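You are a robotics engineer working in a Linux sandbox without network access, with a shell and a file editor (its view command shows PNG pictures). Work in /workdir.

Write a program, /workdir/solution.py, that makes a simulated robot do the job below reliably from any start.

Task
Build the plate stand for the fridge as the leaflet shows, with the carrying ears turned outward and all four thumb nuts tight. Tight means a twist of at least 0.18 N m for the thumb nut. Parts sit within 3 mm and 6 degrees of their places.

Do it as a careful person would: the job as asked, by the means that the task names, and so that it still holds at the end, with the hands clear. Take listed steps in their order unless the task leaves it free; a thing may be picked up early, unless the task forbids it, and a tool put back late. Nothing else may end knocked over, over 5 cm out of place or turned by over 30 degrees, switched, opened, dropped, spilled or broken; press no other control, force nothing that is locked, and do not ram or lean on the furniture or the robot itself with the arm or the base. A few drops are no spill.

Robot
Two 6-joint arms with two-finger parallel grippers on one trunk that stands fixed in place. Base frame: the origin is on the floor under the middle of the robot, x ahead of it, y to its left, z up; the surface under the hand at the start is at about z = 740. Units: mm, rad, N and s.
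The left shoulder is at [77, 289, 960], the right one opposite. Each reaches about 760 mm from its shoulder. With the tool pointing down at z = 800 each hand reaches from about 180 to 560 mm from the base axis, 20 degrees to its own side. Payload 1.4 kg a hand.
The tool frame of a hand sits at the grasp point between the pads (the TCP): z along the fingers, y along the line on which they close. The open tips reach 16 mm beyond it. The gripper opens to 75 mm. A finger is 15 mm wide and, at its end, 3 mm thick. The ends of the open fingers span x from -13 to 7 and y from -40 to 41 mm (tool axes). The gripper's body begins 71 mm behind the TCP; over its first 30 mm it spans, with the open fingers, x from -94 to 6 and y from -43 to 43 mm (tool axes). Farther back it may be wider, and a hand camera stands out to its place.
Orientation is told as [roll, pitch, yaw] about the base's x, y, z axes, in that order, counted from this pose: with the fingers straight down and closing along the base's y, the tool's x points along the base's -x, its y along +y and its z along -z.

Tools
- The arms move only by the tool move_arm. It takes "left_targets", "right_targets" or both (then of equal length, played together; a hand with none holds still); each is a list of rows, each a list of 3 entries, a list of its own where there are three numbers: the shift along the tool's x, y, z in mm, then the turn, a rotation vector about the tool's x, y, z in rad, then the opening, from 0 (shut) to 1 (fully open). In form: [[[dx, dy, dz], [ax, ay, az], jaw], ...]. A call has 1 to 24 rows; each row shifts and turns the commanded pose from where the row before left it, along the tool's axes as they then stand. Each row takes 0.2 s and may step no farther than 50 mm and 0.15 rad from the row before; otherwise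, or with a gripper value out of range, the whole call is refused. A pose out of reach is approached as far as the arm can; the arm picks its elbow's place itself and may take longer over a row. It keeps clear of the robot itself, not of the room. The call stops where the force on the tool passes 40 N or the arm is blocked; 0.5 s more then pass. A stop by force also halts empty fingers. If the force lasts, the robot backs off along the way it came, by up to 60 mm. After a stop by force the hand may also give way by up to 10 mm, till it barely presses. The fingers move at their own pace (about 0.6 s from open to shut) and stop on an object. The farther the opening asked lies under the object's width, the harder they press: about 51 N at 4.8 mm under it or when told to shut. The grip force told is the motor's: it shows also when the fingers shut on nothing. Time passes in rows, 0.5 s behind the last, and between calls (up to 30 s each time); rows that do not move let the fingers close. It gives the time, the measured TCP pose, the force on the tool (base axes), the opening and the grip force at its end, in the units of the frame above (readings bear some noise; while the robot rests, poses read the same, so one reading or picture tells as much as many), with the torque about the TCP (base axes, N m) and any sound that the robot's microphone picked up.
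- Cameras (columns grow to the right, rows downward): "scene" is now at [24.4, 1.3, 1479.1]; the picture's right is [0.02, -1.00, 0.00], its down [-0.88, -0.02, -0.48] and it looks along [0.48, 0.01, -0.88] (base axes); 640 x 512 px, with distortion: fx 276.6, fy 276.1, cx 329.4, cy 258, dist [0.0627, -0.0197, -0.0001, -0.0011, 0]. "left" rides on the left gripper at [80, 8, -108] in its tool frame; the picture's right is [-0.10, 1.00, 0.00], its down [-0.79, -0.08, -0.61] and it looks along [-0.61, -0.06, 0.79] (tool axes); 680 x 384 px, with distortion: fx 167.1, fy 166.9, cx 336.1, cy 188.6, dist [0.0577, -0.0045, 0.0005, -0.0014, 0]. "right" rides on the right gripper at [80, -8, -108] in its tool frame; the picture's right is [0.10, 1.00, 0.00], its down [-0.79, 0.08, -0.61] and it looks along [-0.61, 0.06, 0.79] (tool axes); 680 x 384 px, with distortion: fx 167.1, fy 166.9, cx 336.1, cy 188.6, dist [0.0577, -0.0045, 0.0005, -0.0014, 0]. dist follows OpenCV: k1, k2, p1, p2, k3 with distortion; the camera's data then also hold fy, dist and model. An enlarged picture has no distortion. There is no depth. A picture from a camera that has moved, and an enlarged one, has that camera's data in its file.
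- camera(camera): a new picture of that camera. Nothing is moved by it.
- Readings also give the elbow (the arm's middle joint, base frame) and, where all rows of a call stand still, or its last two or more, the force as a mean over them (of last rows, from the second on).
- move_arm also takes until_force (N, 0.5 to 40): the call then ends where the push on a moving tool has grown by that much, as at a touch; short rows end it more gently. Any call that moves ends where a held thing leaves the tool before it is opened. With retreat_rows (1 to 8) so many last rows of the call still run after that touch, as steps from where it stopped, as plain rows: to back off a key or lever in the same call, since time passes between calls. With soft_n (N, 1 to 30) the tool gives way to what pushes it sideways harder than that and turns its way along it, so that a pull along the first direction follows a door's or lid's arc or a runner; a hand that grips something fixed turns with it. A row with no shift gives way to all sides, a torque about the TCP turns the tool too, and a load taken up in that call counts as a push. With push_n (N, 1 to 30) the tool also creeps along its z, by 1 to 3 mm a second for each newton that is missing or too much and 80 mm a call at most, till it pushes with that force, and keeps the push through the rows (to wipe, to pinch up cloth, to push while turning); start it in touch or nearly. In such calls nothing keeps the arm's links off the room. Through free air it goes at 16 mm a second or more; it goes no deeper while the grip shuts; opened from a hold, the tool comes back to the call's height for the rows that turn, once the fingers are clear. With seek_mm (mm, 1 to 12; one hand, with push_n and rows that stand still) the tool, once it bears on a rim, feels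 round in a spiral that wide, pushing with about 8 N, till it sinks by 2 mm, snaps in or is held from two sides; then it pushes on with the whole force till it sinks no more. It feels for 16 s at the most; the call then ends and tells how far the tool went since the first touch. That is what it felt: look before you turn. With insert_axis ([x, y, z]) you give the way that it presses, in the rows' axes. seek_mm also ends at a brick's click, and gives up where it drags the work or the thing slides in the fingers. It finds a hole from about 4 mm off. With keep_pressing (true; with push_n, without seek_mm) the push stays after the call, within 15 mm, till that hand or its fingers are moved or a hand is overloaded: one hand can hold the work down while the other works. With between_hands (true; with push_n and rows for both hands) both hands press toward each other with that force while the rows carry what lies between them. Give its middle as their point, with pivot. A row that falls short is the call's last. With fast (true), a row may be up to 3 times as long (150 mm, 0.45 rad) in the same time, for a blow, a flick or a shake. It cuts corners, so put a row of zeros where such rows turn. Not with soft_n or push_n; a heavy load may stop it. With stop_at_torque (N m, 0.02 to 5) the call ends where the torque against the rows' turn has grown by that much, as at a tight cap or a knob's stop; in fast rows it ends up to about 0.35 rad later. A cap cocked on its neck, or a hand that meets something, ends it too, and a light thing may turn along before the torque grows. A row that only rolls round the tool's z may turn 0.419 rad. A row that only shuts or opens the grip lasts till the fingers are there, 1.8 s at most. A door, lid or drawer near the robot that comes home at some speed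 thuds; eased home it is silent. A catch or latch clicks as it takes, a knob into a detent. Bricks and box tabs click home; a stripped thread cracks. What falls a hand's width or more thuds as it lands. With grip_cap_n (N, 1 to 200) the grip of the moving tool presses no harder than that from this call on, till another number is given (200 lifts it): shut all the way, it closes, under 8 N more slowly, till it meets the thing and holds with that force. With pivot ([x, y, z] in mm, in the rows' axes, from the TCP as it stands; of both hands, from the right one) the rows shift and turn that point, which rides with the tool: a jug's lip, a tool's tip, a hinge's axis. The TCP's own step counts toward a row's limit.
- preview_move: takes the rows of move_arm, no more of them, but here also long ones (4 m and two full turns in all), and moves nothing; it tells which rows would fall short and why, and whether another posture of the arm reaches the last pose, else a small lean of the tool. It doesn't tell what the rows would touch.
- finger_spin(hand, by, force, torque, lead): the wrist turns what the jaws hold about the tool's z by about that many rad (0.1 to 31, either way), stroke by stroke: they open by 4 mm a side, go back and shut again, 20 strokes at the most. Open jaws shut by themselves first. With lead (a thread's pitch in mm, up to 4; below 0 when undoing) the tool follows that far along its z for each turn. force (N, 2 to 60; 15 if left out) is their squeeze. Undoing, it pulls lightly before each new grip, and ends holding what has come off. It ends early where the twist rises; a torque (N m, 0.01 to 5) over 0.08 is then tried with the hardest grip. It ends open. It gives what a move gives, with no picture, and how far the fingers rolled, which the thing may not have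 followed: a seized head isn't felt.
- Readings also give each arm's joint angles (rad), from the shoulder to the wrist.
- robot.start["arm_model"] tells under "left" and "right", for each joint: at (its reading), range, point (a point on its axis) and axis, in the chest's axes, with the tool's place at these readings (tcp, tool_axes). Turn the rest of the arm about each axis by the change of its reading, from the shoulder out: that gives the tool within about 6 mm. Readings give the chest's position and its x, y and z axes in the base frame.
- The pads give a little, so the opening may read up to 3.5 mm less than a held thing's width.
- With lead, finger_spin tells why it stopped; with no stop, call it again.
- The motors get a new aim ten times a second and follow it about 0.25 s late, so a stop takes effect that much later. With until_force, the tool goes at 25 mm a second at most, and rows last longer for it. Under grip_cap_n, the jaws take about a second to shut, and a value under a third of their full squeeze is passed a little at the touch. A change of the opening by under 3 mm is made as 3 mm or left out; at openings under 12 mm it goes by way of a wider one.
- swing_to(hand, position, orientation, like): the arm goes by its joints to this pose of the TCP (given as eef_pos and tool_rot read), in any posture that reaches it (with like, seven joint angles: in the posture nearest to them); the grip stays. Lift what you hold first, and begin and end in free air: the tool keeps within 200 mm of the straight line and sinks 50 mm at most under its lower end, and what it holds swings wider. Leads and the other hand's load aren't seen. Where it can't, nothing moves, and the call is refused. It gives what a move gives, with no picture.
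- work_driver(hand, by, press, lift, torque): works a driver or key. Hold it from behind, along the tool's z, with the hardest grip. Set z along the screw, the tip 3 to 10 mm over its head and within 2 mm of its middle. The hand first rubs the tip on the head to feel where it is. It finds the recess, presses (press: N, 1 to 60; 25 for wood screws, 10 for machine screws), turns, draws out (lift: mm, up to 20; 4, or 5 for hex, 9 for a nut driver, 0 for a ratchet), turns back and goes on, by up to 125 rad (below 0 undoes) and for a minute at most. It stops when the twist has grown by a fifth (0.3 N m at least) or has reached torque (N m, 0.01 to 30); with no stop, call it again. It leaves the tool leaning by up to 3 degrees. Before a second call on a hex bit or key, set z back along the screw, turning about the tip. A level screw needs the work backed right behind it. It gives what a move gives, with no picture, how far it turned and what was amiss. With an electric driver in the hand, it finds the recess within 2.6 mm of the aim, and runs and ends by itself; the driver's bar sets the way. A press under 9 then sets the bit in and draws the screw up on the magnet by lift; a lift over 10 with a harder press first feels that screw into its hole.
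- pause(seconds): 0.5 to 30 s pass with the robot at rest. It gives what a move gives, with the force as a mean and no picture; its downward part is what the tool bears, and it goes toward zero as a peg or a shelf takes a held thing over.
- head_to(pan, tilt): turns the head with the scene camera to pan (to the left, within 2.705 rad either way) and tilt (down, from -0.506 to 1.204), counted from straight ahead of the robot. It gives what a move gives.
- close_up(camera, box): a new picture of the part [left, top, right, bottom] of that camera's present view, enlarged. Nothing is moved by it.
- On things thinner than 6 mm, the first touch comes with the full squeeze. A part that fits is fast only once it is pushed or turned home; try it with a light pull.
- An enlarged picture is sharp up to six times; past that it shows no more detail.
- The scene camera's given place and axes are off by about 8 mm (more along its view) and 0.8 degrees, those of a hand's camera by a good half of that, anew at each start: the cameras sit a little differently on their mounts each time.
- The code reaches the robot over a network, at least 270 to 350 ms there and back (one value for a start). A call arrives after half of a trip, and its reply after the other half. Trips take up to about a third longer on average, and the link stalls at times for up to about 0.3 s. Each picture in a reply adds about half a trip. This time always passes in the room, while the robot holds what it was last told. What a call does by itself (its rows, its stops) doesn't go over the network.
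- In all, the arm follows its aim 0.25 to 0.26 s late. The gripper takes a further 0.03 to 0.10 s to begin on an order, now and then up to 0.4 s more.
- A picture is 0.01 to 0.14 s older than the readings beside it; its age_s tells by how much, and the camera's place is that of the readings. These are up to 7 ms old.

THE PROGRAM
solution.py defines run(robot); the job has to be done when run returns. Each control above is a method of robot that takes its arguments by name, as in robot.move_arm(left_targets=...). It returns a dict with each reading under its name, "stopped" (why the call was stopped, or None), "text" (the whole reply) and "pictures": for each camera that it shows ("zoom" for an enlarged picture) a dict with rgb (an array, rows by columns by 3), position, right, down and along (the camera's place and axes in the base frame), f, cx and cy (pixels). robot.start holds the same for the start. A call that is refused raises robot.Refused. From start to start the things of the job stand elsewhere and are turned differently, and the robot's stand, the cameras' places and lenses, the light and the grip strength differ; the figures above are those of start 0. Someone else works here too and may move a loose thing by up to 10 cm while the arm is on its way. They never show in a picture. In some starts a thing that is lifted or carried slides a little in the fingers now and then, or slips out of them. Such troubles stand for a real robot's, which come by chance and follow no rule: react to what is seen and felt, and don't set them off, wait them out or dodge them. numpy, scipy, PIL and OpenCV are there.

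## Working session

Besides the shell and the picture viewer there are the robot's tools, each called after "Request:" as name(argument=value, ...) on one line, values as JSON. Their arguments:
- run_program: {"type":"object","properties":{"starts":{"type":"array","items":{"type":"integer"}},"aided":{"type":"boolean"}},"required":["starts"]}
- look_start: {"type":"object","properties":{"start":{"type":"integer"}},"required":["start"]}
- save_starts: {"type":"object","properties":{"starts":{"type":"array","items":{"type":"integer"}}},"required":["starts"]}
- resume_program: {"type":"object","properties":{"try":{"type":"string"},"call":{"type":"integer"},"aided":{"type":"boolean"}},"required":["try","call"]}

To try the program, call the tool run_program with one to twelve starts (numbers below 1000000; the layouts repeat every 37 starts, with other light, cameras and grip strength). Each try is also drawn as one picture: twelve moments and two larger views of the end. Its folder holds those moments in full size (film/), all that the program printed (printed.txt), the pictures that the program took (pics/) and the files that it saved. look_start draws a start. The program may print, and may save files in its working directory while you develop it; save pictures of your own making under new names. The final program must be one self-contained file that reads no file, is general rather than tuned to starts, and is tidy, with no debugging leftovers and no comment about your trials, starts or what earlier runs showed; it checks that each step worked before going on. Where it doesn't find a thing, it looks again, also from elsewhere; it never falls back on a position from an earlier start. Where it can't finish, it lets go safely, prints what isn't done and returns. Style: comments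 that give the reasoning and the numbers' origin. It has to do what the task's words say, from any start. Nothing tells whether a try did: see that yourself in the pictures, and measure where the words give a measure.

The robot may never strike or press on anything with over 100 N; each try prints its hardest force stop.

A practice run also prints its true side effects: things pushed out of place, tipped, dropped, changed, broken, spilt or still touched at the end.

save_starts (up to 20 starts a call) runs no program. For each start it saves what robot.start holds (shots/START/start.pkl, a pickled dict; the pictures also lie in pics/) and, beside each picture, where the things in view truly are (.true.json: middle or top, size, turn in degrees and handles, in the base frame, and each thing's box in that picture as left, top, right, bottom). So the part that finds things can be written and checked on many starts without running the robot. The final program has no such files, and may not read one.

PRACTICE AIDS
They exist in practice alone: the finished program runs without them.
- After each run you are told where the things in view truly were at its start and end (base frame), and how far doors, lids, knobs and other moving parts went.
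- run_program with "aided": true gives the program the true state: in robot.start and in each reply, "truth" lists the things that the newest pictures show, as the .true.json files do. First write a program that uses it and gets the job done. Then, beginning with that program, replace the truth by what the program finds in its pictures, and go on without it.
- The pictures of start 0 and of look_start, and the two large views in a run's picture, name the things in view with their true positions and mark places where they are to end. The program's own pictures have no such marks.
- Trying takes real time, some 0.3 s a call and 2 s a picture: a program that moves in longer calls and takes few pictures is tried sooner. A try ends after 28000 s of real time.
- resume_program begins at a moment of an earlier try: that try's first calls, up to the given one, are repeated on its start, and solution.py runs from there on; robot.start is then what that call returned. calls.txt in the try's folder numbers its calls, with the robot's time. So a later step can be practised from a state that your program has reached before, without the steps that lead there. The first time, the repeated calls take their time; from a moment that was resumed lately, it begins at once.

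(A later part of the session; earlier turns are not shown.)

```bash
cd /workdir; cat p/60_arms.py p/70_planning.py
```

```text
# -------------------------------------------------------------------------------------- arms

FULL = 75.0  # the gripper's widest opening


class Trouble(Exception):
    """A step didn't work. The job looks at the table again and goes on from what it sees."""


def read_pose(state, side):
    T = shift(*state[side + "_eef_pos"])
    T[:3, :3] = Rotation.from_euler("xyz", state[side + "_tool_rot"]).as_matrix() @ DOWN[:3, :3]
    return T


def eased(count):
    """Shares of a way for rows that start and end gently."""
    steps = np.r_[0.5, np.ones(max(0, int(np.ceil(count - 1.2)))), 0.5, 0.2]
    return np.cumsum(steps) / steps.sum()


class Arm:
    """One arm. Its postures are true joint angles: the readings plus the calibration's offsets.

    Friction lets a joint follow only when its command leads by some 10 mrad, and its weight makes
    it sag. So each command is set ahead by both, as learnt from where moves end. Since the joints
    stick and slip, the tool still ends about a millimetre off.
    """

    FRICTION = np.array([0.0055, 0.012, 0.012, 0.012, 0.010, 0.010])
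    FINE = np.array([0.0005, 0.0005, 0.0005, 0.001, 0.001, 0.001])  # 0.2 mm at the tool

    def __init__(self, rig, side):
        self.rig, self.side, self.sign = rig, side, SIDES[side]
        self.friction, self.sag, self.way = self.FRICTION.copy(), np.zeros(6), np.ones(6)
        self.aim, self.in_step = self.read, False  # the command, and whether it is exactly known
        self.jaw = FULL
        self.part = self.grip = self.hold = None  # what it holds, by which Grip, and the tool's pose in it
        self.way_out = None  # where the tool has to go, straight, before it is free to travel

    @property
    def read(self):
        # The pose is told more finely than the joints.
        q = np.delete(self.rig.state[self.side + "_joint angles"], 2)
        fine = inverse(self.sign, read_pose(self.rig.state, self.side))
        return fine if (abs(fine - q) < 0.005).all() else q

    @property
    def offsets(self):
        return self.rig.cal.part(self.side, 1)

    @property
    def q(self):
        return self.read + self.offsets

    @property
    def pose(self):
        return self.rig.cal.tool(self.side, self.read)

    @property
    def opening(self):
        return self.rig.state[self.side + "_opening"]

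    @property
    def torque(self):
        """About the vertical, as it resists a clockwise turn (N m)."""
        return self.rig.state[self.side + "_wrist_torque"][2]

    @property
    def load(self):
        """What it holds, as balls in the tool's frame."""
        return None if self.part is None else balls(self.part.kind.body, inv(self.hold))

    def solve(self, T):
        return inverse(self.sign, inv(self.rig.cal.foot(self.side)) @ T)

    def slack(self, q):
        return slack(q - self.offsets)

    def frames(self, q):
        foot = self.rig.cal.foot(self.side)
        return [foot @ frame for frame in links(self.sign, q)]

    def line(self, T, step=15.0):
        """Postures that take the tool straight to T, at most `step` mm a row."""
        here = self.pose
        way = untwist(inv(here) @ T)
        path = self.solve(np.array([here @ twist(s * way) for s in eased(max(norm(way[:3]), 200 * norm(way[3:])) / step)]))
        if np.isnan(path).any():
            raise Trouble(f"the {self.side} hand's way is out of reach")
        return path

    def sweep(self, postures):
        """Rows through the postures by the joints, at most 40 mm or 0.13 rad each."""
        path = []
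        for a, b in zip([self.q, *postures], postures):
            T = forward(self.sign, a + np.linspace(0, 1, 9)[:, None] * (b - a))
            steps = np.array([untwist(step) for step in inv(T[:-1]) @ T[1:]])
            count = 8 * max(norm(steps[:, :3], axis=1).max() / 40, norm(steps[:, 3:], axis=1).max() / 0.13)
            path.extend(a + eased(count)[:, None] * (b - a))

    def commands(self, path):
        """Commands for a path, each joint ahead by its lag; and which joints end it in a good slide."""
        out, at, run = [self.aim], self.read, np.zeros(6)
        for q in path - self.offsets:
            moving = abs(q - at) > self.FINE
            way = np.where(moving, np.sign(q - at), self.way)
            run = run * (way == self.way) + moving * abs(q - at)
            at, self.way = np.where(moving, q, at), way
            out.append(np.where(moving, q + self.sag + way * self.friction, out[-1]).clip(LOW, HIGH))
        return np.array(out), run > 0.01

    def learn(self, sliding):
        surprise = sliding * np.clip(self.aim - self.read - self.sag - self.way * self.friction, -0.008, 0.008)
        self.sag += 0.35 * surprise
        self.friction += 0.08 * self.way * surprise


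class Rig:
    """The robot: its arms, its cameras and their calibration."""

    def __init__(self, robot):
        self.robot, self.state = robot, dict(robot.start)
        self.lenses = robot.start["pictures"]
        self.cal = Calibration({side: inv(read_pose(self.state, side)) @ frame_of(self.lenses[side]) for side in SIDES}, None)
        self.whites = {name: table_colour(picture["rgb"]) for name, picture in self.lenses.items()}
        self.arms = [Arm(self, side) for side in SIDES]

    def other(self, arm):
        return self.arms[arm is self.arms[0]]

    def call(self, tool, **arguments):
        reply = getattr(self.robot, tool)(**arguments)
        self.state.update(reply)
        return reply

    def get_in_step(self, arm):
        """Rows count from the last command. Where that isn't known, one absolute move sets it."""
        if not arm.in_step:
            aim = arm.read + arm.sag
            T = forward(arm.sign, aim)
            try:
                self.call("swing_to", hand=arm.side, position=T[:3, 3].tolist(), like=np.insert(aim, 2, 0).tolist(),
                          orientation=Rotation.from_matrix((T @ DOWN)[:3, :3]).as_euler("xyz").tolist())
                arm.aim, arm.in_step = aim, True
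            except self.robot.Refused:
                pass  # the lags make up for it till the next try

    def send(self, commands, **options):
        """Plays joint commands {arm: (n, 6)}, the present one first, as rows of move_arm."""
        # Long steps are cut up, alike for both arms, to keep under 50 mm and 0.15 rad a row (if fast, 3 times that).
        pieces, stride = 1, 3 if options.get("fast") else 1
        for arm, c in commands.items():
            T = forward(arm.sign, c)
            steps = np.array([untwist(step) for step in inv(T[:-1]) @ T[1:]])
            pieces = np.maximum(pieces, np.maximum(norm(steps[:, :3], axis=1) / 47, norm(steps[:, 3:], axis=1) / 0.145) / stride)
        marks = np.r_[0, np.concatenate([i + np.arange(1, n + 1) / n for i, n in enumerate(np.ceil(pieces))])]
        commands = {arm: np.column_stack([np.interp(marks, range(len(c)), j) for j in c.T]) for arm, c in commands.items()}
        for first in range(0, len(marks) - 1, 24):
            for arm, c in commands.items():
                T = forward(arm.sign, c[first:first + 25])
                options[arm.side + "_targets"] = [[x[:3].tolist(), x[3:].tolist(), arm.jaw / FULL]
                                                  for x in map(untwist, inv(T[:-1]) @ T[1:])]
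                arm.aim = c[first:first + 25][-1]
            stopped = self.call("move_arm", **options)["stopped"]
            if stopped:
                for arm in commands:
                    arm.aim, arm.in_step = arm.read, False
                raise Trouble(f"a move was stopped: {stopped}")

    def follow(self, paths, free=False, **options):
        """Moves arms along paths {arm: postures} of equal length; `free` says that they end in free air."""
        plans = {arm: arm.commands(path) for arm, path in paths.items()}
        self.send({arm: np.vstack([c, c[-1]]) for arm, (c, _) in plans.items()}, **options)
        for arm, (_, sliding) in plans.items():
            arm.learn(sliding & free)

    def set_jaws(self, openings, **options):
        for arm, opening in openings.items():
            arm.jaw = float(np.clip(opening, 0, FULL))
        self.send({arm: np.array([arm.aim] * 2) for arm in openings}, **options)

    def overview(self):
        """The table in three enlarged pictures of the head camera: x from 145 to 800, y to 700 either way."""
        lens = self.lenses["scene"]
        tiles = []
        for middle in (-0.56, 0, 0.56):
            box = lens["f"] * np.array([middle - 0.42, -0.27, middle + 0.42, 0.402]) + [lens["cx"], lens["cy"]] * 2
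            tiles.append(self.call("close_up", camera="scene", box=box.tolist())["pictures"]["zoom"])
        if self.cal.head is None:
            self.cal.head = frame_of(tiles[0])
        return mosaic(tiles)

    def scene_view(self, picture):
        hands = [thing for arm in self.arms for thing in hand_at(arm.pose, arm.opening)]
        return View(picture, self.cal.camera("scene"), self.whites["scene"], [([PLATE], np.eye(4)), *hands])

    def snap(self, arm, box):
        return self.call("close_up", camera=arm.side, box=[float(edge) for edge in box])["pictures"]["zoom"]

    def hand_view(self, arm, picture):
        return View(picture, self.cal.camera(arm.side, arm.read), self.whites[arm.side], hand_at(arm.pose, arm.opening))

    def look(self, arm, points, narrowest=150):
        """An enlarged view, from a hand's camera, of as many of the points as it can show."""
        lens = self.lenses[arm.side]
        size = np.array(lens["rgb"].shape[1::-1])
        local = put(inv(self.cal.camera(arm.side, arm.read)), points)
        flat = (local[:, :2] / np.maximum(local[:, 2:], 10)).clip(-1.05, 1.05)
        half = max(narrowest / 2, ((np.ptp(flat, axis=0) * lens["f"] / 2 + 8) * size[0] / size).max()) * size / size[0]
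        middle = (flat.min(0) + flat.max(0)) / 2
        middle = middle * (1 + lens["dist"][0] * middle @ middle) * lens["f"] + [lens["cx"], lens["cy"]]
        half = np.minimum(half, size / 2)
        middle = middle.clip(half, size - half)
        return self.hand_view(arm, self.snap(arm, [*(middle - half), *(middle + half)]))


# ---------------------------------------------------------------------------------- planning

MARGIN = 16.0  # kept from everything on long moves: the arm trails by up to 1 cm, and things are known to 5 mm
SLACK = 0.03  # kept from the joints' ends, so that the commands can lead (rad)
BACK = 65.0  # a hand looks at a part from this far before it takes it
LIFT = 25.0  # a part goes straight up this far, off its peg or rails, before it is carried
HAND_BOX = np.array([(-94, -70, -150), (104, 70, TIP)])
HAND_BALLS = np.array([(-5, 0, -5, 25), (-25, 0, -45, 42), (-44, 0, -90, 62), (35, 0, -118, 25), (88, 0, -118, 32)])


def apart(A, B):
    """How far the hand's ends are moved from one tool pose to another."""
    return norm(put(A, HAND_BOX) - put(B, HAND_BOX), axis=-1).max(-1)


def hand_points(opening, dense=False):
    """The hand's corners in the tool's frame, the fingers' first; if dense, points between them too."""
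    groups = [put(Y, s.corners) for s in FINGER for Y in (shift(y=opening / 2), MIRROR @ shift(y=opening / 2))]
    groups += [s.corners for s in PALM]
    if dense:
        groups = [(a + b) / 2 for g in groups for a, b in itertools.combinations_with_replacement(g, 2)]
    return np.vstack(groups)


def hand_gap(points, opening):
    """How far points in the tool's frame are from the hand, at least."""
    beside = np.column_stack([points[:, 0], abs(points[:, 1]) - opening / 2, points[:, 2]])
    return np.min([(p @ s.planes[:, :3].T + s.planes[:, 3]).max(1)
                   for p, solids in ((beside, FINGER), (points, PALM)) for s in solids], axis=0)


def arm_balls(frames):
    """Balls (n, 8, 4) that cover forearm and wrist, sized from pictures of the arm."""
    elbow, pitch, wrist, tool = (frame[..., :3, 3] for frame in frames)
    centres = [elbow + s * (pitch - elbow) for s in (0, 0.25, 0.5, 0.75, 1)]
    centres += [(pitch + wrist) / 2, wrist, put(frames[2], [(-10, 0, 60)])[..., 0, :]]
    radii = np.broadcast_to([45, 45, 45, 45, 45, 45, 55, 42], tool.shape[:-1] + (8,))
    return np.concatenate([np.stack(centres, -2), radii[..., None]], -1)


def own_gap(frames):
    """With the wrist bent and rolled far, the camera comes to the hand's own forearm."""
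    camera = put(frames[3], PALM[3].corners.mean(0, keepdims=True))
    return norm(camera - arm_balls(frames)[:, 3:5, :3], axis=2).min(1) - 72


def put_balls(T, rows):
    return np.concatenate([put(T, rows[:, :3]), np.broadcast_to(rows[:, 3:], (*T.shape[:-2], len(rows), 1))], -1)


def arms_gap(arms, postures):
    """How far the two arms keep from each other, in postures whose arrays broadcast."""
    a, b = (np.concatenate([arm_balls(frames), put_balls(frames[3], HAND_BALLS)], -2)
            for frames in (arm.frames(q) for arm, q in zip(arms, postures)))
    a, b = a[..., :, None, :], b[..., None, :, :]
    return (norm(a[..., :3] - b[..., :3], axis=-1) - a[..., 3] - b[..., 3]).min((-1, -2))


def row_of_balls(a, b):
    return np.insert(np.linspace(a, b, int(norm(np.subtract(a, b)) / 12)), 3, 4, axis=1)


JOINT_WEIGHTS = np.array([1, 1, 1, 0.6, 0.5, 0.3])


def leg(a, b):
    """Postures from a (left out) to b, 25 mrad apart at most."""
    return np.linspace(a, b, 2 + int(abs(b - a).max() / 0.025))[1:]


def by_stops(stops, free):
    """The shortest free way from the first posture to the second through any of the others."""
    cost = norm((stops[:, None] - stops) * JOINT_WEIGHTS, axis=2) + 0.25
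    checked = set()
    for _ in range(100):
        distance, before = dijkstra(cost, indices=1, return_predecessors=True)
        if np.isinf(distance[0]):
            break
        way = [0]
        while way[-1] != 1:
            way.append(before[way[-1]])
        # The legs at the ends are the likeliest to be blocked.
        for i, j in sorted(set(zip(way, way[1:])) - checked, key=min):
            if not free(leg(stops[i], stops[j])).all():
                cost[i, j] = cost[j, i] = np.inf
                break
            checked.add((i, j))
        else:
            return stops[way]
    return None


def by_trees(stops, free):
    """A free way from the first posture to the second, by random trees that grow from both till they meet."""
    def grow(tree, target):
        branch = min(tree, key=lambda way: norm((way[-1] - target) * JOINT_WEIGHTS))
        steps = leg(branch[-1], target)
        count = np.r_[free(steps), False].argmin()
        if count:
            tree.append([*branch, steps[count - 1]])
        return count, count == len(steps)

    random, trees = np.random.default_rng(0), [[[end]] for end in stops[:2]]
    for _ in range(1000):
        tree, other = sorted(trees, key=lambda t: len(t) * random.random())
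        near = tree[random.integers(len(tree))][-1] if random.random() < 0.8 else random.choice(stops)
        if grow(tree, near + random.normal(size=6) * random.choice((0.04, 0.1, 0.25)) / JOINT_WEIGHTS)[0] \
< truncated lines 326-419 >
...e(arm, q, opening, load) >= needed

            way = search_way(np.vstack([ends, np.array(stops)[free(np.array(stops))]]), free)
            if way is not None:
                return way[1:]
        return None

    def access(self, arm, T, width, spare=7.0):
        """What it costs to bring the hand, open by `spare` mm a side, to each of the tool poses T,
        and the poses from which to do it: straight back along the fingers, or straight up."""
        cost, before = np.full(len(T), np.inf), T.copy()
        q, opening = arm.solve(T), width + 2 * spare
        gap = self.clearance(arm, q, opening, dig=9)
        index = np.flatnonzero(gap > 0)
        gap = np.minimum(gap[index], self.clearance(arm, q[index], width + spare / 2, dig=9) + 2)
        for extra, direction in ((0, -T[index, :3, 2]), (0.3, UP)):
            way = np.repeat(T[None, index], 4, 0)
            way[..., :3, 3] += np.array([0.15, 0.35, 0.65, 1])[:, None, None] * BACK * direction
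            postures = arm.solve(way)
            gaps = self.clearance(arm, postures.reshape(-1, 6), opening, dig=9).reshape(4, -1)
            least = np.minimum(gap, np.minimum(gaps[:3].min(0), gaps[3] - 5))
            reach = np.minimum(arm.slack(postures[3]), arm.slack(q[index]))
            total = np.where(least > 0, extra + (np.maximum(8 - least, 0) / 3) ** 2 + 1.5 * ramp(reach, 0.25, 0) ** 2, np.inf)
            better = total < cost[index]
            cost[index[better]], before[index[better]] = total[better], way[3, better]
        return cost, before


class Choice:
    """For one arm and each grip of a kind: the least cost, and the tool's poses that go with it."""

    def __init__(self, cost, **poses):
        """The arguments have a first axis of alternatives; the best of them is kept."""
        best, grips = cost.argmin(0), np.arange(cost.shape[1])
        self.cost = cost[best, grips]
        self.poses = {name: value[best, grips] for name, value in poses.items()}

    def __getitem__(self, g):
        return {name: value[g] for name, value in self.poses.items()}


def takes(room, arm, part, grips, letting_go=False, near=None):
    """How an arm can take a resting part by each of the grips, or let go of one that it has put there.

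    Tool poses like `near` are preferred.
    """
    X = np.repeat((part.X @ part.kind.same)[:, None], len(grips), 1)
    T = X @ np.array([grip.held if letting_go else grip.pose for grip in grips])
    cost, before = np.full(T.shape[:2], np.inf), T.copy()
    lifted = arm.slack(arm.solve(shift(z=LIFT) @ T)) > SLACK
    for width in {grip.width for grip in grips}:
        which = lifted & (T[..., 2, 2] < 0.1) & [grip.width == width for grip in grips]
        cost[which], before[which] = room.access(arm, T[which], width)
    # Rails and pegs on the mats show as clutter; a fingertip shouldn't land on any.
    for g, grip in enumerate(grips):
        tips = put(T[:, g], [(x, y * (grip.width / 2 + d), TIP) for x in (-6, 6) for y in (1, -1) for d in (2, 9)])
        cost[:, g] += 3 * (room.chart.read(room.chart.clutter, tips) & (tips[..., 2] < TABLE + 2 * MAT)).mean(1)
        cost[:, g] += grip.cost * (not letting_go)
    for failed in part.failed:
        cost += 4 * ramp(apart(T, failed), 60, 10)
    if near is not None:
        cost += 1.5 * ramp(apart(T, near), 10, 40)
    return Choice(cost, part=X, tool=T, before=before)


def fits(room, arm, kind, stand, place, grips):
    """How an arm can bring a part to its place in the stand. `room` has the stand in it.

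    Besides the poses it tells how high over its place the part is clear of all, and from what
    height it has to slide down the rod by itself because the hand can go no lower.
    """
    upright = kind.same[kind.same[:, 2, 2] > 0]
    X = np.repeat((stand @ place @ upright)[:, None], len(grips), 1)
    T = X @ np.array([grip.held for grip in grips])
    cost, before, (clear, drop) = np.full(T.shape[:2], np.inf), T.copy(), np.zeros((2, *T.shape[:2]))
    top = ROD_TOP - place[2, 3]
    lifts = np.r_[np.arange(0, top, 12), top + 10, top + MARGIN + 6]
    for g, grip in enumerate(grips):
        twin = next(k for k, other in enumerate(grips) if other.width == grip.width and (other.held == grip.held).all())
        if twin < g:
            for table in (cost, T, before, clear, drop):
                table[:, g] = table[:, twin]
        if twin < g or not grip.final:
            continue
        q = arm.solve(np.array([shift(z=lift) for lift in lifts])[:, None] @ T[:, g])
        reach = arm.slack(q)
        turns = np.flatnonzero(reach[len(lifts) // 2 if kind is RING else -2] > SLACK)
        if kind is NUT:  # the wrist has to roll a quarter turn on from there
            rolled = [arm.slack(arm.solve(T[turns, g] @ turn(2, roll))) for roll in (0.5, 1.0, 1.6)]
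            turns = turns[np.min(rolled, axis=0) > SLACK]
        if not len(turns):
            continue
        gaps = room.clearance(arm, q[:, turns].reshape(-1, 6), grip.width + 8).reshape(len(lifts), -1)
        for k, s in enumerate(turns):
            free = np.flatnonzero(gaps[:, k] > -99)
            high = free[-1] if len(free) else 0
            blocked = np.flatnonzero(gaps[:high + 1, k] < (0.5 if kind in (RING, NUT, EAR) else 3))
            low = blocked[-1] + 1 if len(blocked) else 0
            # Only a sleeve may slide, once it is well on its rod, and less far than would make it thud.
            if low == 0 or (kind in (SHORT, LONG) and low <= high and lifts[low] <= min(top - 25, 75)):
                clear[s, g], drop[s, g] = lifts[high], lifts[low]
                cost[s, g] = (lifts[low] / 40) ** 2 + 2 * ramp(reach[low:high + 1, s].min(), 0.25, 0) ** 2 \
                    + (max(8 - gaps[low + 1:high + 1, k].min(initial=8), 0) / 3) ** 2
        possible = np.flatnonzero(np.isfinite(cost[:, g]))
        T[possible, g, 2, 3] += drop[possible, g]
        leave, before[possible, g] = room.access(arm, T[possible, g], grip.width, spare=4)
        cost[possible, g] += 0.3 * leave
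    return Choice(cost, part=X, tool=T, before=before, clear=clear, drop=drop)


def stroke(arm, X, angles):
    """The clockwise angles between which a hand can turn about a nut at X, 3 rad at most and as far from its limits as can be."""
    q = arm.solve(X @ turn(2, -angles) @ arm.grip.held)
    here = abs(angles).argmin()
    room = np.where(own_gap(arm.frames(np.nan_to_num(q))) > 0, arm.slack(q), -1)
    ends = [(i, j) for i in range(here + 1) for j in range(here + 1, min(i + 31, len(angles)))]
    i, j = max(ends, key=lambda e: (e[1] - e[0]) * ramp(room[e[0]:e[1] + 1].min(), 0, 0.12) + room[e[0]:e[1] + 1].min())
    return angles[i], angles[j]


def on_level_ground(chart, points):
    """For rows of points: 0 if all lie on the bare table, MAT if all on a clear piece of mat, else NaN."""
    table = morph(chart.table & (1 - chart.mats), cv2.MORPH_ERODE, 5, 5)
    mat = morph(chart.mats & (1 - chart.clutter), cv2.MORPH_ERODE, 7, 7)
    return np.where(chart.read(table, points).all(-1), 0, np.where(chart.read(mat, points).all(-1), MAT, np.nan))


def spots(room, kind, count):
    """Roomy, level places where a part can be put down the right way up, well spread over the table."""
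    yaws = around(1) if kind.round else around(12)[:12 // len(kind.same)]
    X = np.array([shift(x, y, TABLE) @ turn(2, yaw) for x in range(220, 560, 20) for y in range(-480, 500, 20) for yaw in yaws])
    core = balls(kind.body, np.eye(4))
    X[:, 2, 3] += on_level_ground(room.chart, put(X, np.vstack([core[:, :3], kind.corners[::3]])))
    X = X[np.isfinite(X[:, 2, 3])]
    gap = room.ball_gap(put_balls(X, core), floor=False)
    X, gap = X[gap > 20], gap[gap > 20]
    # Near the middle both arms reach it.
    appeal, out = np.minimum(gap, 70) - 0.15 * norm(X[:, :2, 3] - (380, 0), axis=1), []
    while len(out) < count and (appeal > -np.inf).any():
        out.append(Part(kind, X[appeal.argmax()]))
        away = norm(put(X, kind.holes) - put(out[-1].X, kind.holes), axis=-1).max(-1)
        appeal = np.where(away < 50, -np.inf, appeal - 30 * ramp(away, 200, 50))
    return out


class Onward:
    """What it costs to bring a part from a hand to any of its open places, for each arm and grip."""

    STOP = 3.0  # for putting it down and taking it anew
    EASY = 4.0  # a way that costs less than this is taken without looking further

    def __init__(self, room, arms, kind, stand, places):
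        self.room, self.arms, self.kind, self.stops = room, arms, kind, None
        self.cost = {arm: np.min([fits(room, arm, kind, stand, place, kind.grips).cost for place in places], axis=0) for arm in arms}

    def allow_stops(self, more):
        """Lets it be put down on the way, twice at most; `stops` gets the places with the cost from there."""
        if self.stops is None:
            places = more + spots(self.room, self.kind, 10)
            down, up = ([{arm: takes(self.room, arm, place, self.kind.grips, letting_go).cost for arm in self.arms}
                         for place in places] for letting_go in (True, False))
            for _ in range(2):
                rest = [self.STOP + min((take[arm] + self.cost[arm]).min() for arm in self.arms) for take in up]
                self.cost = {arm: np.min([cost, *(d[arm] + r for d, r in zip(down, rest))], axis=0) for arm, cost in self.cost.items()}
            self.stops = [(place, r) for place, r in zip(places, rest) if np.isfinite(r)]


def can_take(room, arms, part):
    return any(np.isfinite(takes(room, arm, part, part.kind.grips).cost).any() for arm in arms)


def viewpoints(room, arm, target, distance):
    """Free postures from which a hand's camera has the target 17 degrees off the fingers' way,
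    which is clear of them, and the tool's poses in these."""
    eye = arm.rig.cal.mounts[arm.side][:3, 3] + distance * np.array([-np.sin(0.3), 0, np.cos(0.3)])
    T = shift(*target) @ np.array([turn(2, yaw) @ turn(1, -pitch) @ turn(2, roll) @ DOWN @ shift(*-eye)
                                   for yaw in around(18) for pitch in (0, 0.3, 0.6, 0.9) for roll in (0, 0.8, -0.8)])
    q = arm.solve(T)
    free = (arm.slack(q) > 0.15) & (room.clearance(arm, q, FULL) > MARGIN + 10)
    return q[free], T[free]


def farthest_rod(X):
    """How far the rod that is hardest to reach is from the nearer shoulder's axis, for stands at X."""
    rods = put(X, [(*rod, 0) for rod in RODS])
    return np.hypot(rods[..., 0] - 60, 300 - abs(rods[..., 1])).max(-1)


# With the fingers straight down, as a nut needs them, a hand gets this far at the rods' tops.
NUT_REACH = 405.0


def stand_goals(chart, parts, here):
    """Better places for the stand, on the bare table: the best first, each with the parts in its way."""
    X = np.array([shift(x, y, TABLE) @ turn(2, yaw_of(here) + yaw) for x in range(280, 440, 10)
                  for y in range(-140, 150, 10) for yaw in np.radians(np.arange(-100, 101, 10))])
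    rim = np.array([(x, y, 0) for x in np.linspace(-135, 135, 10) for y in np.linspace(-75, 75, 6)])
    X = X[(on_level_ground(chart, put(X, rim)) == 0) & (farthest_rod(X) < farthest_rod(here) - 15)]
    gaps = np.full((len(X), len(parts) + 1), 99.0)
    for k, part in enumerate(parts):
        core = balls(*part.thing)
        gaps[:, k] = (norm(np.maximum(abs(put(inv(X), core[:, :3])[..., :2]) - (135, 75), 0), axis=-1) - core[:, 3]).min(1)
    far, near = farthest_rod(X), put(X, [(*rod, 0) for rod in RODS])[..., 0].min(1)
    cost = (np.maximum(far - 360, 0) / 40) ** 2 + 10 * (far > NUT_REACH) + (np.maximum(260 - near, 0) / 20) ** 2 \
        + (ramp(gaps, 60, 8) ** 2 + 4 * (gaps < 8)).sum(1)
    while np.isfinite(cost).any():
        best = cost.argmin()
        yield X[best], [part for part, gap in zip(parts, gaps[best]) if gap < 8]
        cost[norm(put(X, rim[[0, -1]]) - put(X[best], rim[[0, -1]]), axis=-1).max(-1) < 35] = np.inf


def carried(here, goal, lift, shares):
    """The stand's poses, lifted, on the way to the goal."""
    yaw = yaw_of(inv(here) @ goal)
    return np.array([shift(*(s * (goal - here)[:3, 3] + lift * UP)) @ here @ turn(2, s * yaw) for s in shares])


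def carry_plan(chart, loose, group, arms, here, goal):
    """How both hands, on two rods that lie diagonally, carry the stand `group` to the goal: the lift,
    and for each arm its tool's poses in the stand's frame (holding, before, after). None if they can't."""
    room, core = Room(chart, loose), np.vstack([balls(body, Y) for body, Y in group])
    # Low over the table, else over the flat parts, else over the standing sleeves.
    lift = next((h for h in (18, 45, 100) if room.ball_gap(put_balls(carried(here, goal, h, np.linspace(0, 1, 19)), core)).min() > 12), None)
    if lift is None:
        return None
    way = np.array([here, *carried(here, goal, lift, np.linspace(0, 1, 7)), goal])
    rooms = [Room(chart, loose + [(body, X @ Y) for body, Y in group]) for X in (here, goal)]
    filled = max(put(Y, body[0].corners)[:, 2].max() for body, Y in group)
    grips = [(turn(2, yaw) @ Grip((0, 0, z), 8, pitch).pose, (pitch / 60) ** 2 + z / 100) for yaw in around(24)
             for z in (ROD_TOP - 45, ROD_TOP - 9) if z > filled + 6 for pitch in (0, 20, 35, 50, 65)]

    def best_holds(arm, rod):
        G, cost = shift(*rod) @ np.array([G for G, _ in grips]), np.array([c for _, c in grips])
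        q = arm.solve(way[:, None] @ G)
        reach = arm.slack(q).min(0)
        cost = cost + 3 * ramp(reach, 0.3, 0) ** 2
        keep = [k for k in cost.argsort() if reach[k] > 0.08][:40]
        G, cost, q = G[keep], cost[keep], q[:, keep]
        cost[room.clearance(arm, q.reshape(-1, 6), 8).reshape(q.shape[:2]).min(0) < MARGIN] = np.inf
        (start, before), (end, after) = (r.access(arm, X @ G, 8) for r, X in zip(rooms, (here, goal)))
        cost += 0.3 * (start + end)
        keep = np.isfinite(cost)
        poses = np.stack([G, inv(here) @ before, inv(goal) @ after], 1)
        return cost[keep], np.concatenate([q, arm.solve(np.array([before, after]))])[:, keep], poses[keep]

    best = np.inf, None
    for rod, opposite in zip(RODS, RODS[::-1]):
        (cost_a, qa, poses_a), (cost_b, qb, poses_b) = best_holds(arms[0], rod), best_holds(arms[1], opposite)
        if len(cost_a) and len(cost_b):
            # All along the way, and while either hand comes or goes with the other one holding on.
            last = len(way) - 1
            pairs = [(k, k) for k in range(len(way))] + [(0, -2), (-2, 0), (last, -1), (-1, last)]
            gap = np.min([arms_gap(arms, (qa[i, :, None], qb[j, None])) for i, j in pairs], axis=0)
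            cost = np.where(gap > 25, cost_a[:, None] + cost_b + 2 * ramp(gap, 70, 25), np.inf)
            i, j = np.unravel_index(cost.argmin(), cost.shape)
            if cost[i, j] < best[0]:
                best = cost[i, j], (lift, dict(zip(arms, (poses_a[i], poses_b[j]))))
    return best[1]
```

```bash
cd /workdir; cat L.sh; cat devrun.py; ./L.sh 014_start14 | grep -v CLOSER | cut -c1-220 | tail -60
```

```text
#!/bin/sh
# compact log: L.sh run_dir [pattern]
grep -E "${2:-PICK|part |hold |feel|holes off|SEATED|TROUBLE|TEXT|REFUSED|RECOVER|PUT_DOWN|SET_ASIDE|HUNT|HAND_OVER|END}" runs/$1/log.txt | sed -E 's/np.float(32|64)//g; s/array//g; s/ +/ /g; s/\[ /[/g' | cut -c1-${W:-190}


# ======================= development wrapper
import os, pickle, time, traceback, glob
np.set_printoptions(precision=2, suppress=True, linewidth=200)
LOG = open("log.txt", "a", buffering=1)
FRAMES = open("frames.pkl", "ab")
os.makedirs("ov", exist_ok=True); os.makedirs("st", exist_ok=True)
DEV = dict(calls=0, pics=0, view=None, t=0, truth=[], depth=0, fits=[])
def log(*a): print(f"[{DEV['calls']} t{DEV['t']:.0f}]" + " " * DEV["depth"], *a, file=LOG)
class Spy:
    def __init__(s, r): s.r = r; s.start = r.start; s.Refused = r.Refused
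    def __getattr__(s, n):
        def f(**k):
            DEV["calls"] += 1
            if DEV["calls"] > DEV.get("cap", 1e9): raise RuntimeError("cap")
            try: r = getattr(s.r, n)(**k)
            except s.Refused as e: log("REFUSED", n, e); raise
            DEV["t"] = r.get("time", DEV["t"])
            if r.get("truth"): DEV["truth"] = r["truth"]
            if n == "close_up": DEV["pics"] += 1
            if r.get("stopped") or n in ("finger_spin",) or "sound" in r or "seek_mm" in k: log("TEXT", n, re.sub(r"(left|right)_(joint|elbow|tool_rot).*\n|chest.*\n|head pan.*", "", r["text"]).replace("\n", " | ")[:900])
            return r
        return f
_vi = View.__init__
def _view_init(s, *a, **k): _vi(s, *a, **k); DEV["view"] = s; DEV["fits"] = []
View.__init__ = _view_init
_vf = View.fit
def _view_fit(s, *a, **k): f = _vf(s, *a, **k); DEV["fits"].append(f.good); return f
View.fit = _view_fit
def overlay(name, things, others=(), **more):
    v = DEV["view"]; bodies = {id(k.body): k.name for k in [STAND, *KIT]}
    pickle.dump(dict(name=name, call=DEV["calls"], pic=DEV["pics"], camera=v.camera, screens=[X for _, X in v.screens], truth=DEV["truth"], things=[(bodies[id(b)], X) for b, X in things], **more), FRAMES); FRAMES.flush()
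    v = DEV["view"]; im = v.rgb[..., ::-1].copy()
    for t in things:
        for u in v.outline([t], [o for o in [*things, *others] if o is not t], gap=4)[1]: cv2.circle(im, tuple(np.round(u).astype(int)), 0, (0, 0, 255), -1)
    cv2.imwrite(f"ov/{DEV['calls']:04d}_{name}.jpg", im, [1, 92])
TN = {"base": "plate stand base", "ring": "plate ring", "bar": "plate bar", "ear": "carrying ear"}
def vs_truth(kind, X):
    c = put(X, (0, 0, 96)) if kind is STAND else kind.centre(X)
    T = [t for t in DEV["truth"] if t["name"] == TN.get(kind.name, kind.name)]
    if not T: return ""
    t = min(T, key=lambda t: norm(c - t["centre"]))
    return f"err {c - t['centre']} tilt {t.get('tilt')} dyaw {(np.degrees(yaw_of(X)) - t['yaw'] + 45) % 90 - 45:.1f}"
def true_miss(kind, stand, X):
    """estimated minus true place of a part relative to the stand"""
    out = []
    for name, c in ((TN.get(kind.name, kind.name), kind.centre(stand @ X)), (TN["base"], put(stand, (0, 0, 96)))):
        T = [t for t in DEV["truth"] if t["name"] == name]
        if not T: return ""
        t = min(T, key=lambda t: norm(c - t["centre"])); out.append((c - t["centre"], t))
    return f"BIAS {stand[:3, :3].T @ (out[0][0] - out[1][0])} truetilt {out[0][1].get('tilt')}"
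def wrap(cls, name, after=None, before=None):
    f = getattr(cls, name)
    def g(s, *a, **k):
        if before: before(s, *a, **k)
        DEV["depth"] += 1
        try: r = f(s, *a, **k)
        except Trouble as e:
            if not hasattr(e, "told"):
                e.told = 1; log("TROUBLE in", name, e, np.array(DEV["fits"][-6:]))
                if name.startswith("see"): overlay("bad_" + name, [])
            raise
        finally: DEV["depth"] -= 1
        if after:
            try: after(s, r, *a, **k)
            except Exception: log("devfail", traceback.format_exc())
        return r
    setattr(cls, name, g)
def x6(T): x = untwist(T); return np.r_[x[:3], np.degrees(x[3:])]
def force(arm): return np.array(arm.rig.state[arm.side + "_contact_force"])
def a_stand(s, r, arm, view=None, also=()):
    log("stand", arm.side, np.array(DEV["fits"][-3:]), "local", x6(inv(s.cal.stand()) @ r), vs_truth(STAND, r))
    overlay("stand", [(b, r @ Y) for b, Y in s.group] + s.in_hand(arm))
    if arm.part:
        X = inv(r) @ arm.pose @ inv(arm.hold); h = put(X, arm.part.kind.holes)
        rods = np.array(RODS + [(0, 0)]); log("  holes off", np.array([p[:2] - rods[norm(rods - p[:2], axis=1).argmin()] for p in h]).ravel(), "z", h[:, 2], "tilt %.1f" % np.degrees(min(tilt_of(X), np.pi - tilt_of(X))), true_miss(arm.part.kind, r, X))
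wrap(Job, "see_stand", a_stand)
def a_hold(s, r, arm):
    log("hold", arm.side, "%.1f good %.2f n %d" % (arm.opening, r.good, r.count), "vs grip", x6(inv(arm.grip.held) @ arm.hold), vs_truth(arm.part.kind, arm.pose @ inv(arm.hold))); overlay("hold", s.in_hand(arm), tool=arm.pose, prior=DEV["prior"], opening=arm.opening)
wrap(Job, "see_hold", a_hold, lambda s, arm: DEV.update(prior=arm.hold))
def b_part(s, arm, part): DEV["was"] = part.centre
def a_part(s, r, arm, part):
    log("part", part.kind.name, part.centre, "moved", part.centre - DEV["was"], "tilt %.0f" % np.degrees(tilt_of(part.X)), "%.2f" % max(DEV["fits"][-4:]), vs_truth(part.kind, part.X)); overlay("part", s.loose())
wrap(Job, "see_part", a_part, b_part)
def a_survey(s, r, *a):
    log("survey", s.cal.stand()[:2, 3], "%.0f" % np.degrees(yaw_of(s.cal.stand())), vs_truth(STAND, s.cal.stand()), [(p.kind.name[:2], *map(int, p.centre), int(np.degrees(tilt_of(p.X))), round(p.good, 2)) for p in s.parts]); overlay("survey", s.stand_things() + s.loose())
wrap(Job, "survey", a_survey)
def a_closer(s, r, target): log("CLOSER", target, [(p.kind.name[:2], *map(int, p.centre), int(np.degrees(tilt_of(p.X))), round(p.good, 2)) for p in s.parts if p.close]); overlay("closer", s.stand_things() + s.loose())
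wrap(Job, "look_closer", a_closer)
def a_feel(s, r, arm, X, radius): log("feel", radius, "off", (put(arm.pose @ inv(arm.hold), arm.part.kind.holes) - put(X, arm.part.kind.holes)).ravel(), "F", force(arm))
wrap(Job, "feel_down", a_feel)
def _view_fit2(s, *a, **k): f = _view_fit(s, *a, **k); DEV["fit"] = f; return f
View.fit = _view_fit2
def a_seated(s, r, arm, kind, Y):
    f = DEV["fit"]; log("SEATED" if r else "SEATED NOT", kind.name, "good %.2f n %d" % (f.good, f.count), x6(inv(s.cal.stand() @ Y) @ f.X), vs_truth(kind, s.cal.stand() @ Y)); overlay("seated", s.stand_things() + [(kind.body, f.X)])
wrap(Job, "see_seat", a_seated)
wrap(Job, "straight", lambda s, r, arm, T, *a, **k: log("straight", T[:3, 3], "off", (arm.pose - T)[:3, 3], "%.1f deg" % np.degrees(angle_between(T, arm.pose)), "F", force(arm)))
wrap(Job, "travel", lambda s, r, arm, T, *a, **k: log("travel", arm.side, T[:3, 3], "off", (arm.pose - T)[:3, 3]))
wrap(Job, "calibrate", lambda s, r, arm: log("cal", arm.side, (s.cal.x[Calibration.ARM[arm.side]:][:18].reshape(3, 6) * [1, 1, 1, 57, 57, 57]).ravel()))
for n in ("carry_stand", "seat", "put_down", "set_aside", "screw", "let_go", "recover", "hunt", "hand_over"):
    if hasattr(Job, n): wrap(Job, n, None, lambda s, *a, n=n, **k: log(n.upper()))
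wrap(Job, "pick", lambda s, r, arm, *a: log("picked pitch %.0f" % np.degrees(tilt_of(arm.hold @ DOWN))), lambda s, arm, part, *a: log("PICK", arm.side, part.kind.name, part.centre))
KINDS = {k.name: k for k in [STAND, *KIT]}
class P(pickle.Pickler):
    def persistent_id(s, o):
        if isinstance(o, Kind): return o.name
        if isinstance(o, Spy): return "robot"
        if isinstance(o, type) and o.__name__ in globals() and o.__module__ == Job.__module__: return "class " + o.__name__
def save_state(s, *a, **k):
    log("STATE saved; cpu %.0f" % time.process_time()); P(open(f"st/{DEV['calls']}.pkl", "wb")).dump(s)
wrap(Job, "advance", None, save_state)
RESUME = None
def run(robot):
    spy = Spy(robot)
    if "experiment" in globals(): experiment(int(os.getcwd().split("start")[-1]))
    try:
        if RESUME:
            class U(pickle.Unpickler):
                def persistent_load(s, i): return spy if i == "robot" else globals()[i[6:]] if i.startswith("class ") else KINDS[i]
            job = U(open(RESUME, "rb")).load(); DEV["calls"] = int(os.path.basename(RESUME)[:-4]); job.assemble()
        else:
            Job(spy).build()
    except Exception:
        log(traceback.format_exc()); print(traceback.format_exc()[-600:])
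    log("END cpu %.0f" % time.process_time(), DEV["pics"], "pics")
[50 t123] PICK right thumb nut [333.86 -464.56 749.57]
[52 t146] part thumb nut [327.1 -469.29 755.14] moved [-6.75 -4.73 5.57] tilt 88 0.59 
[52 t146] TROUBLE in pick the thumb nut can't be taken as it lies [0.32 0.59 0.53 0.5 0.45]
[52 t146] RECOVER
[60 t175] HUNT
[62 t193] HUNT
[64 t205] HUNT
[67 t230] HUNT
[69 t252] HUNT
[72 t276] HUNT
[75 t292] HUNT
[78 t316] HUNT
[80 t327] END cpu 165 33 pics
```

```bash
cd /workdir; ./L.sh 014_start7 | grep -v CLOSER | cut -c1-220 | tail -70
```

```text
[50 t139] PICK right thumb nut [269.43 -291.68 750.08]
[52 t195] part thumb nut [269.56 -289.83 750.28] moved [0.13 1.85 0.2 ] tilt 41 0.84 
[52 t195] TROUBLE in pick the thumb nut can't be taken as it lies [0.84]
[52 t195] RECOVER
[56 t202] PICK left thumb nut [488.43 605.32 755.81]
[58 t232] TROUBLE in see_part the thumb nut isn't where it was [0.34 0.27 0.23 0.24 0.24]
[58 t232] RECOVER
[63 t241] PICK left thumb nut [489.48 688.46 756.2 ]
[65 t277] TROUBLE in see_part the thumb nut isn't where it was [0.34 0.39 0.33 0.38 0.32]
[65 t277] RECOVER
[77 t380] HUNT
[80 t409] HUNT
[82 t427] PICK left thumb nut [495.94 643.6 760.58]
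[84 t444] TROUBLE in see_part the thumb nut isn't where it was [0.28 0.43 0.32 0.34 0.18]
[84 t444] RECOVER
[88 t449] PICK left thumb nut [321.81 603.09 756.3 ]
[90 t483] TROUBLE in see_part the thumb nut isn't where it was [0.3 0.39 0.36 0.42 0.3 ]
[90 t483] RECOVER
[94 t488] SET_ASIDE
[94 t488] PICK left long sleeve [455.73 582.39 758.79]
[96 t522] TROUBLE in see_part the long sleeve isn't where it was [0.2 0.25 0.32 0.08 0.2 0.08]
[96 t522] RECOVER
[100 t529] PICK left thumb nut [316.32 689.1 755.77]
[102 t558] TROUBLE in see_part the thumb nut isn't where it was [0.23 0.21 0.15 0.22 0.29]
[102 t558] RECOVER
[106 t564] PICK left thumb nut [458.38 560.36 756.3 ]
[108 t595] TROUBLE in see_part the thumb nut isn't where it was [0.28 0.39 0.27 0.25 0.27]
[108 t595] RECOVER
[112 t602] PICK right thumb nut [267.33 -385.59 750.57]
[114 t632] part thumb nut [270.8 -377.5 754.92] moved [3.47 8.1 4.36] tilt 47 0.86 
[114 t632] TROUBLE in pick the thumb nut can't be taken as it lies [0.44 0.86 0.43 0.43 0.48]
[114 t632] END cpu 415 57 pics
```

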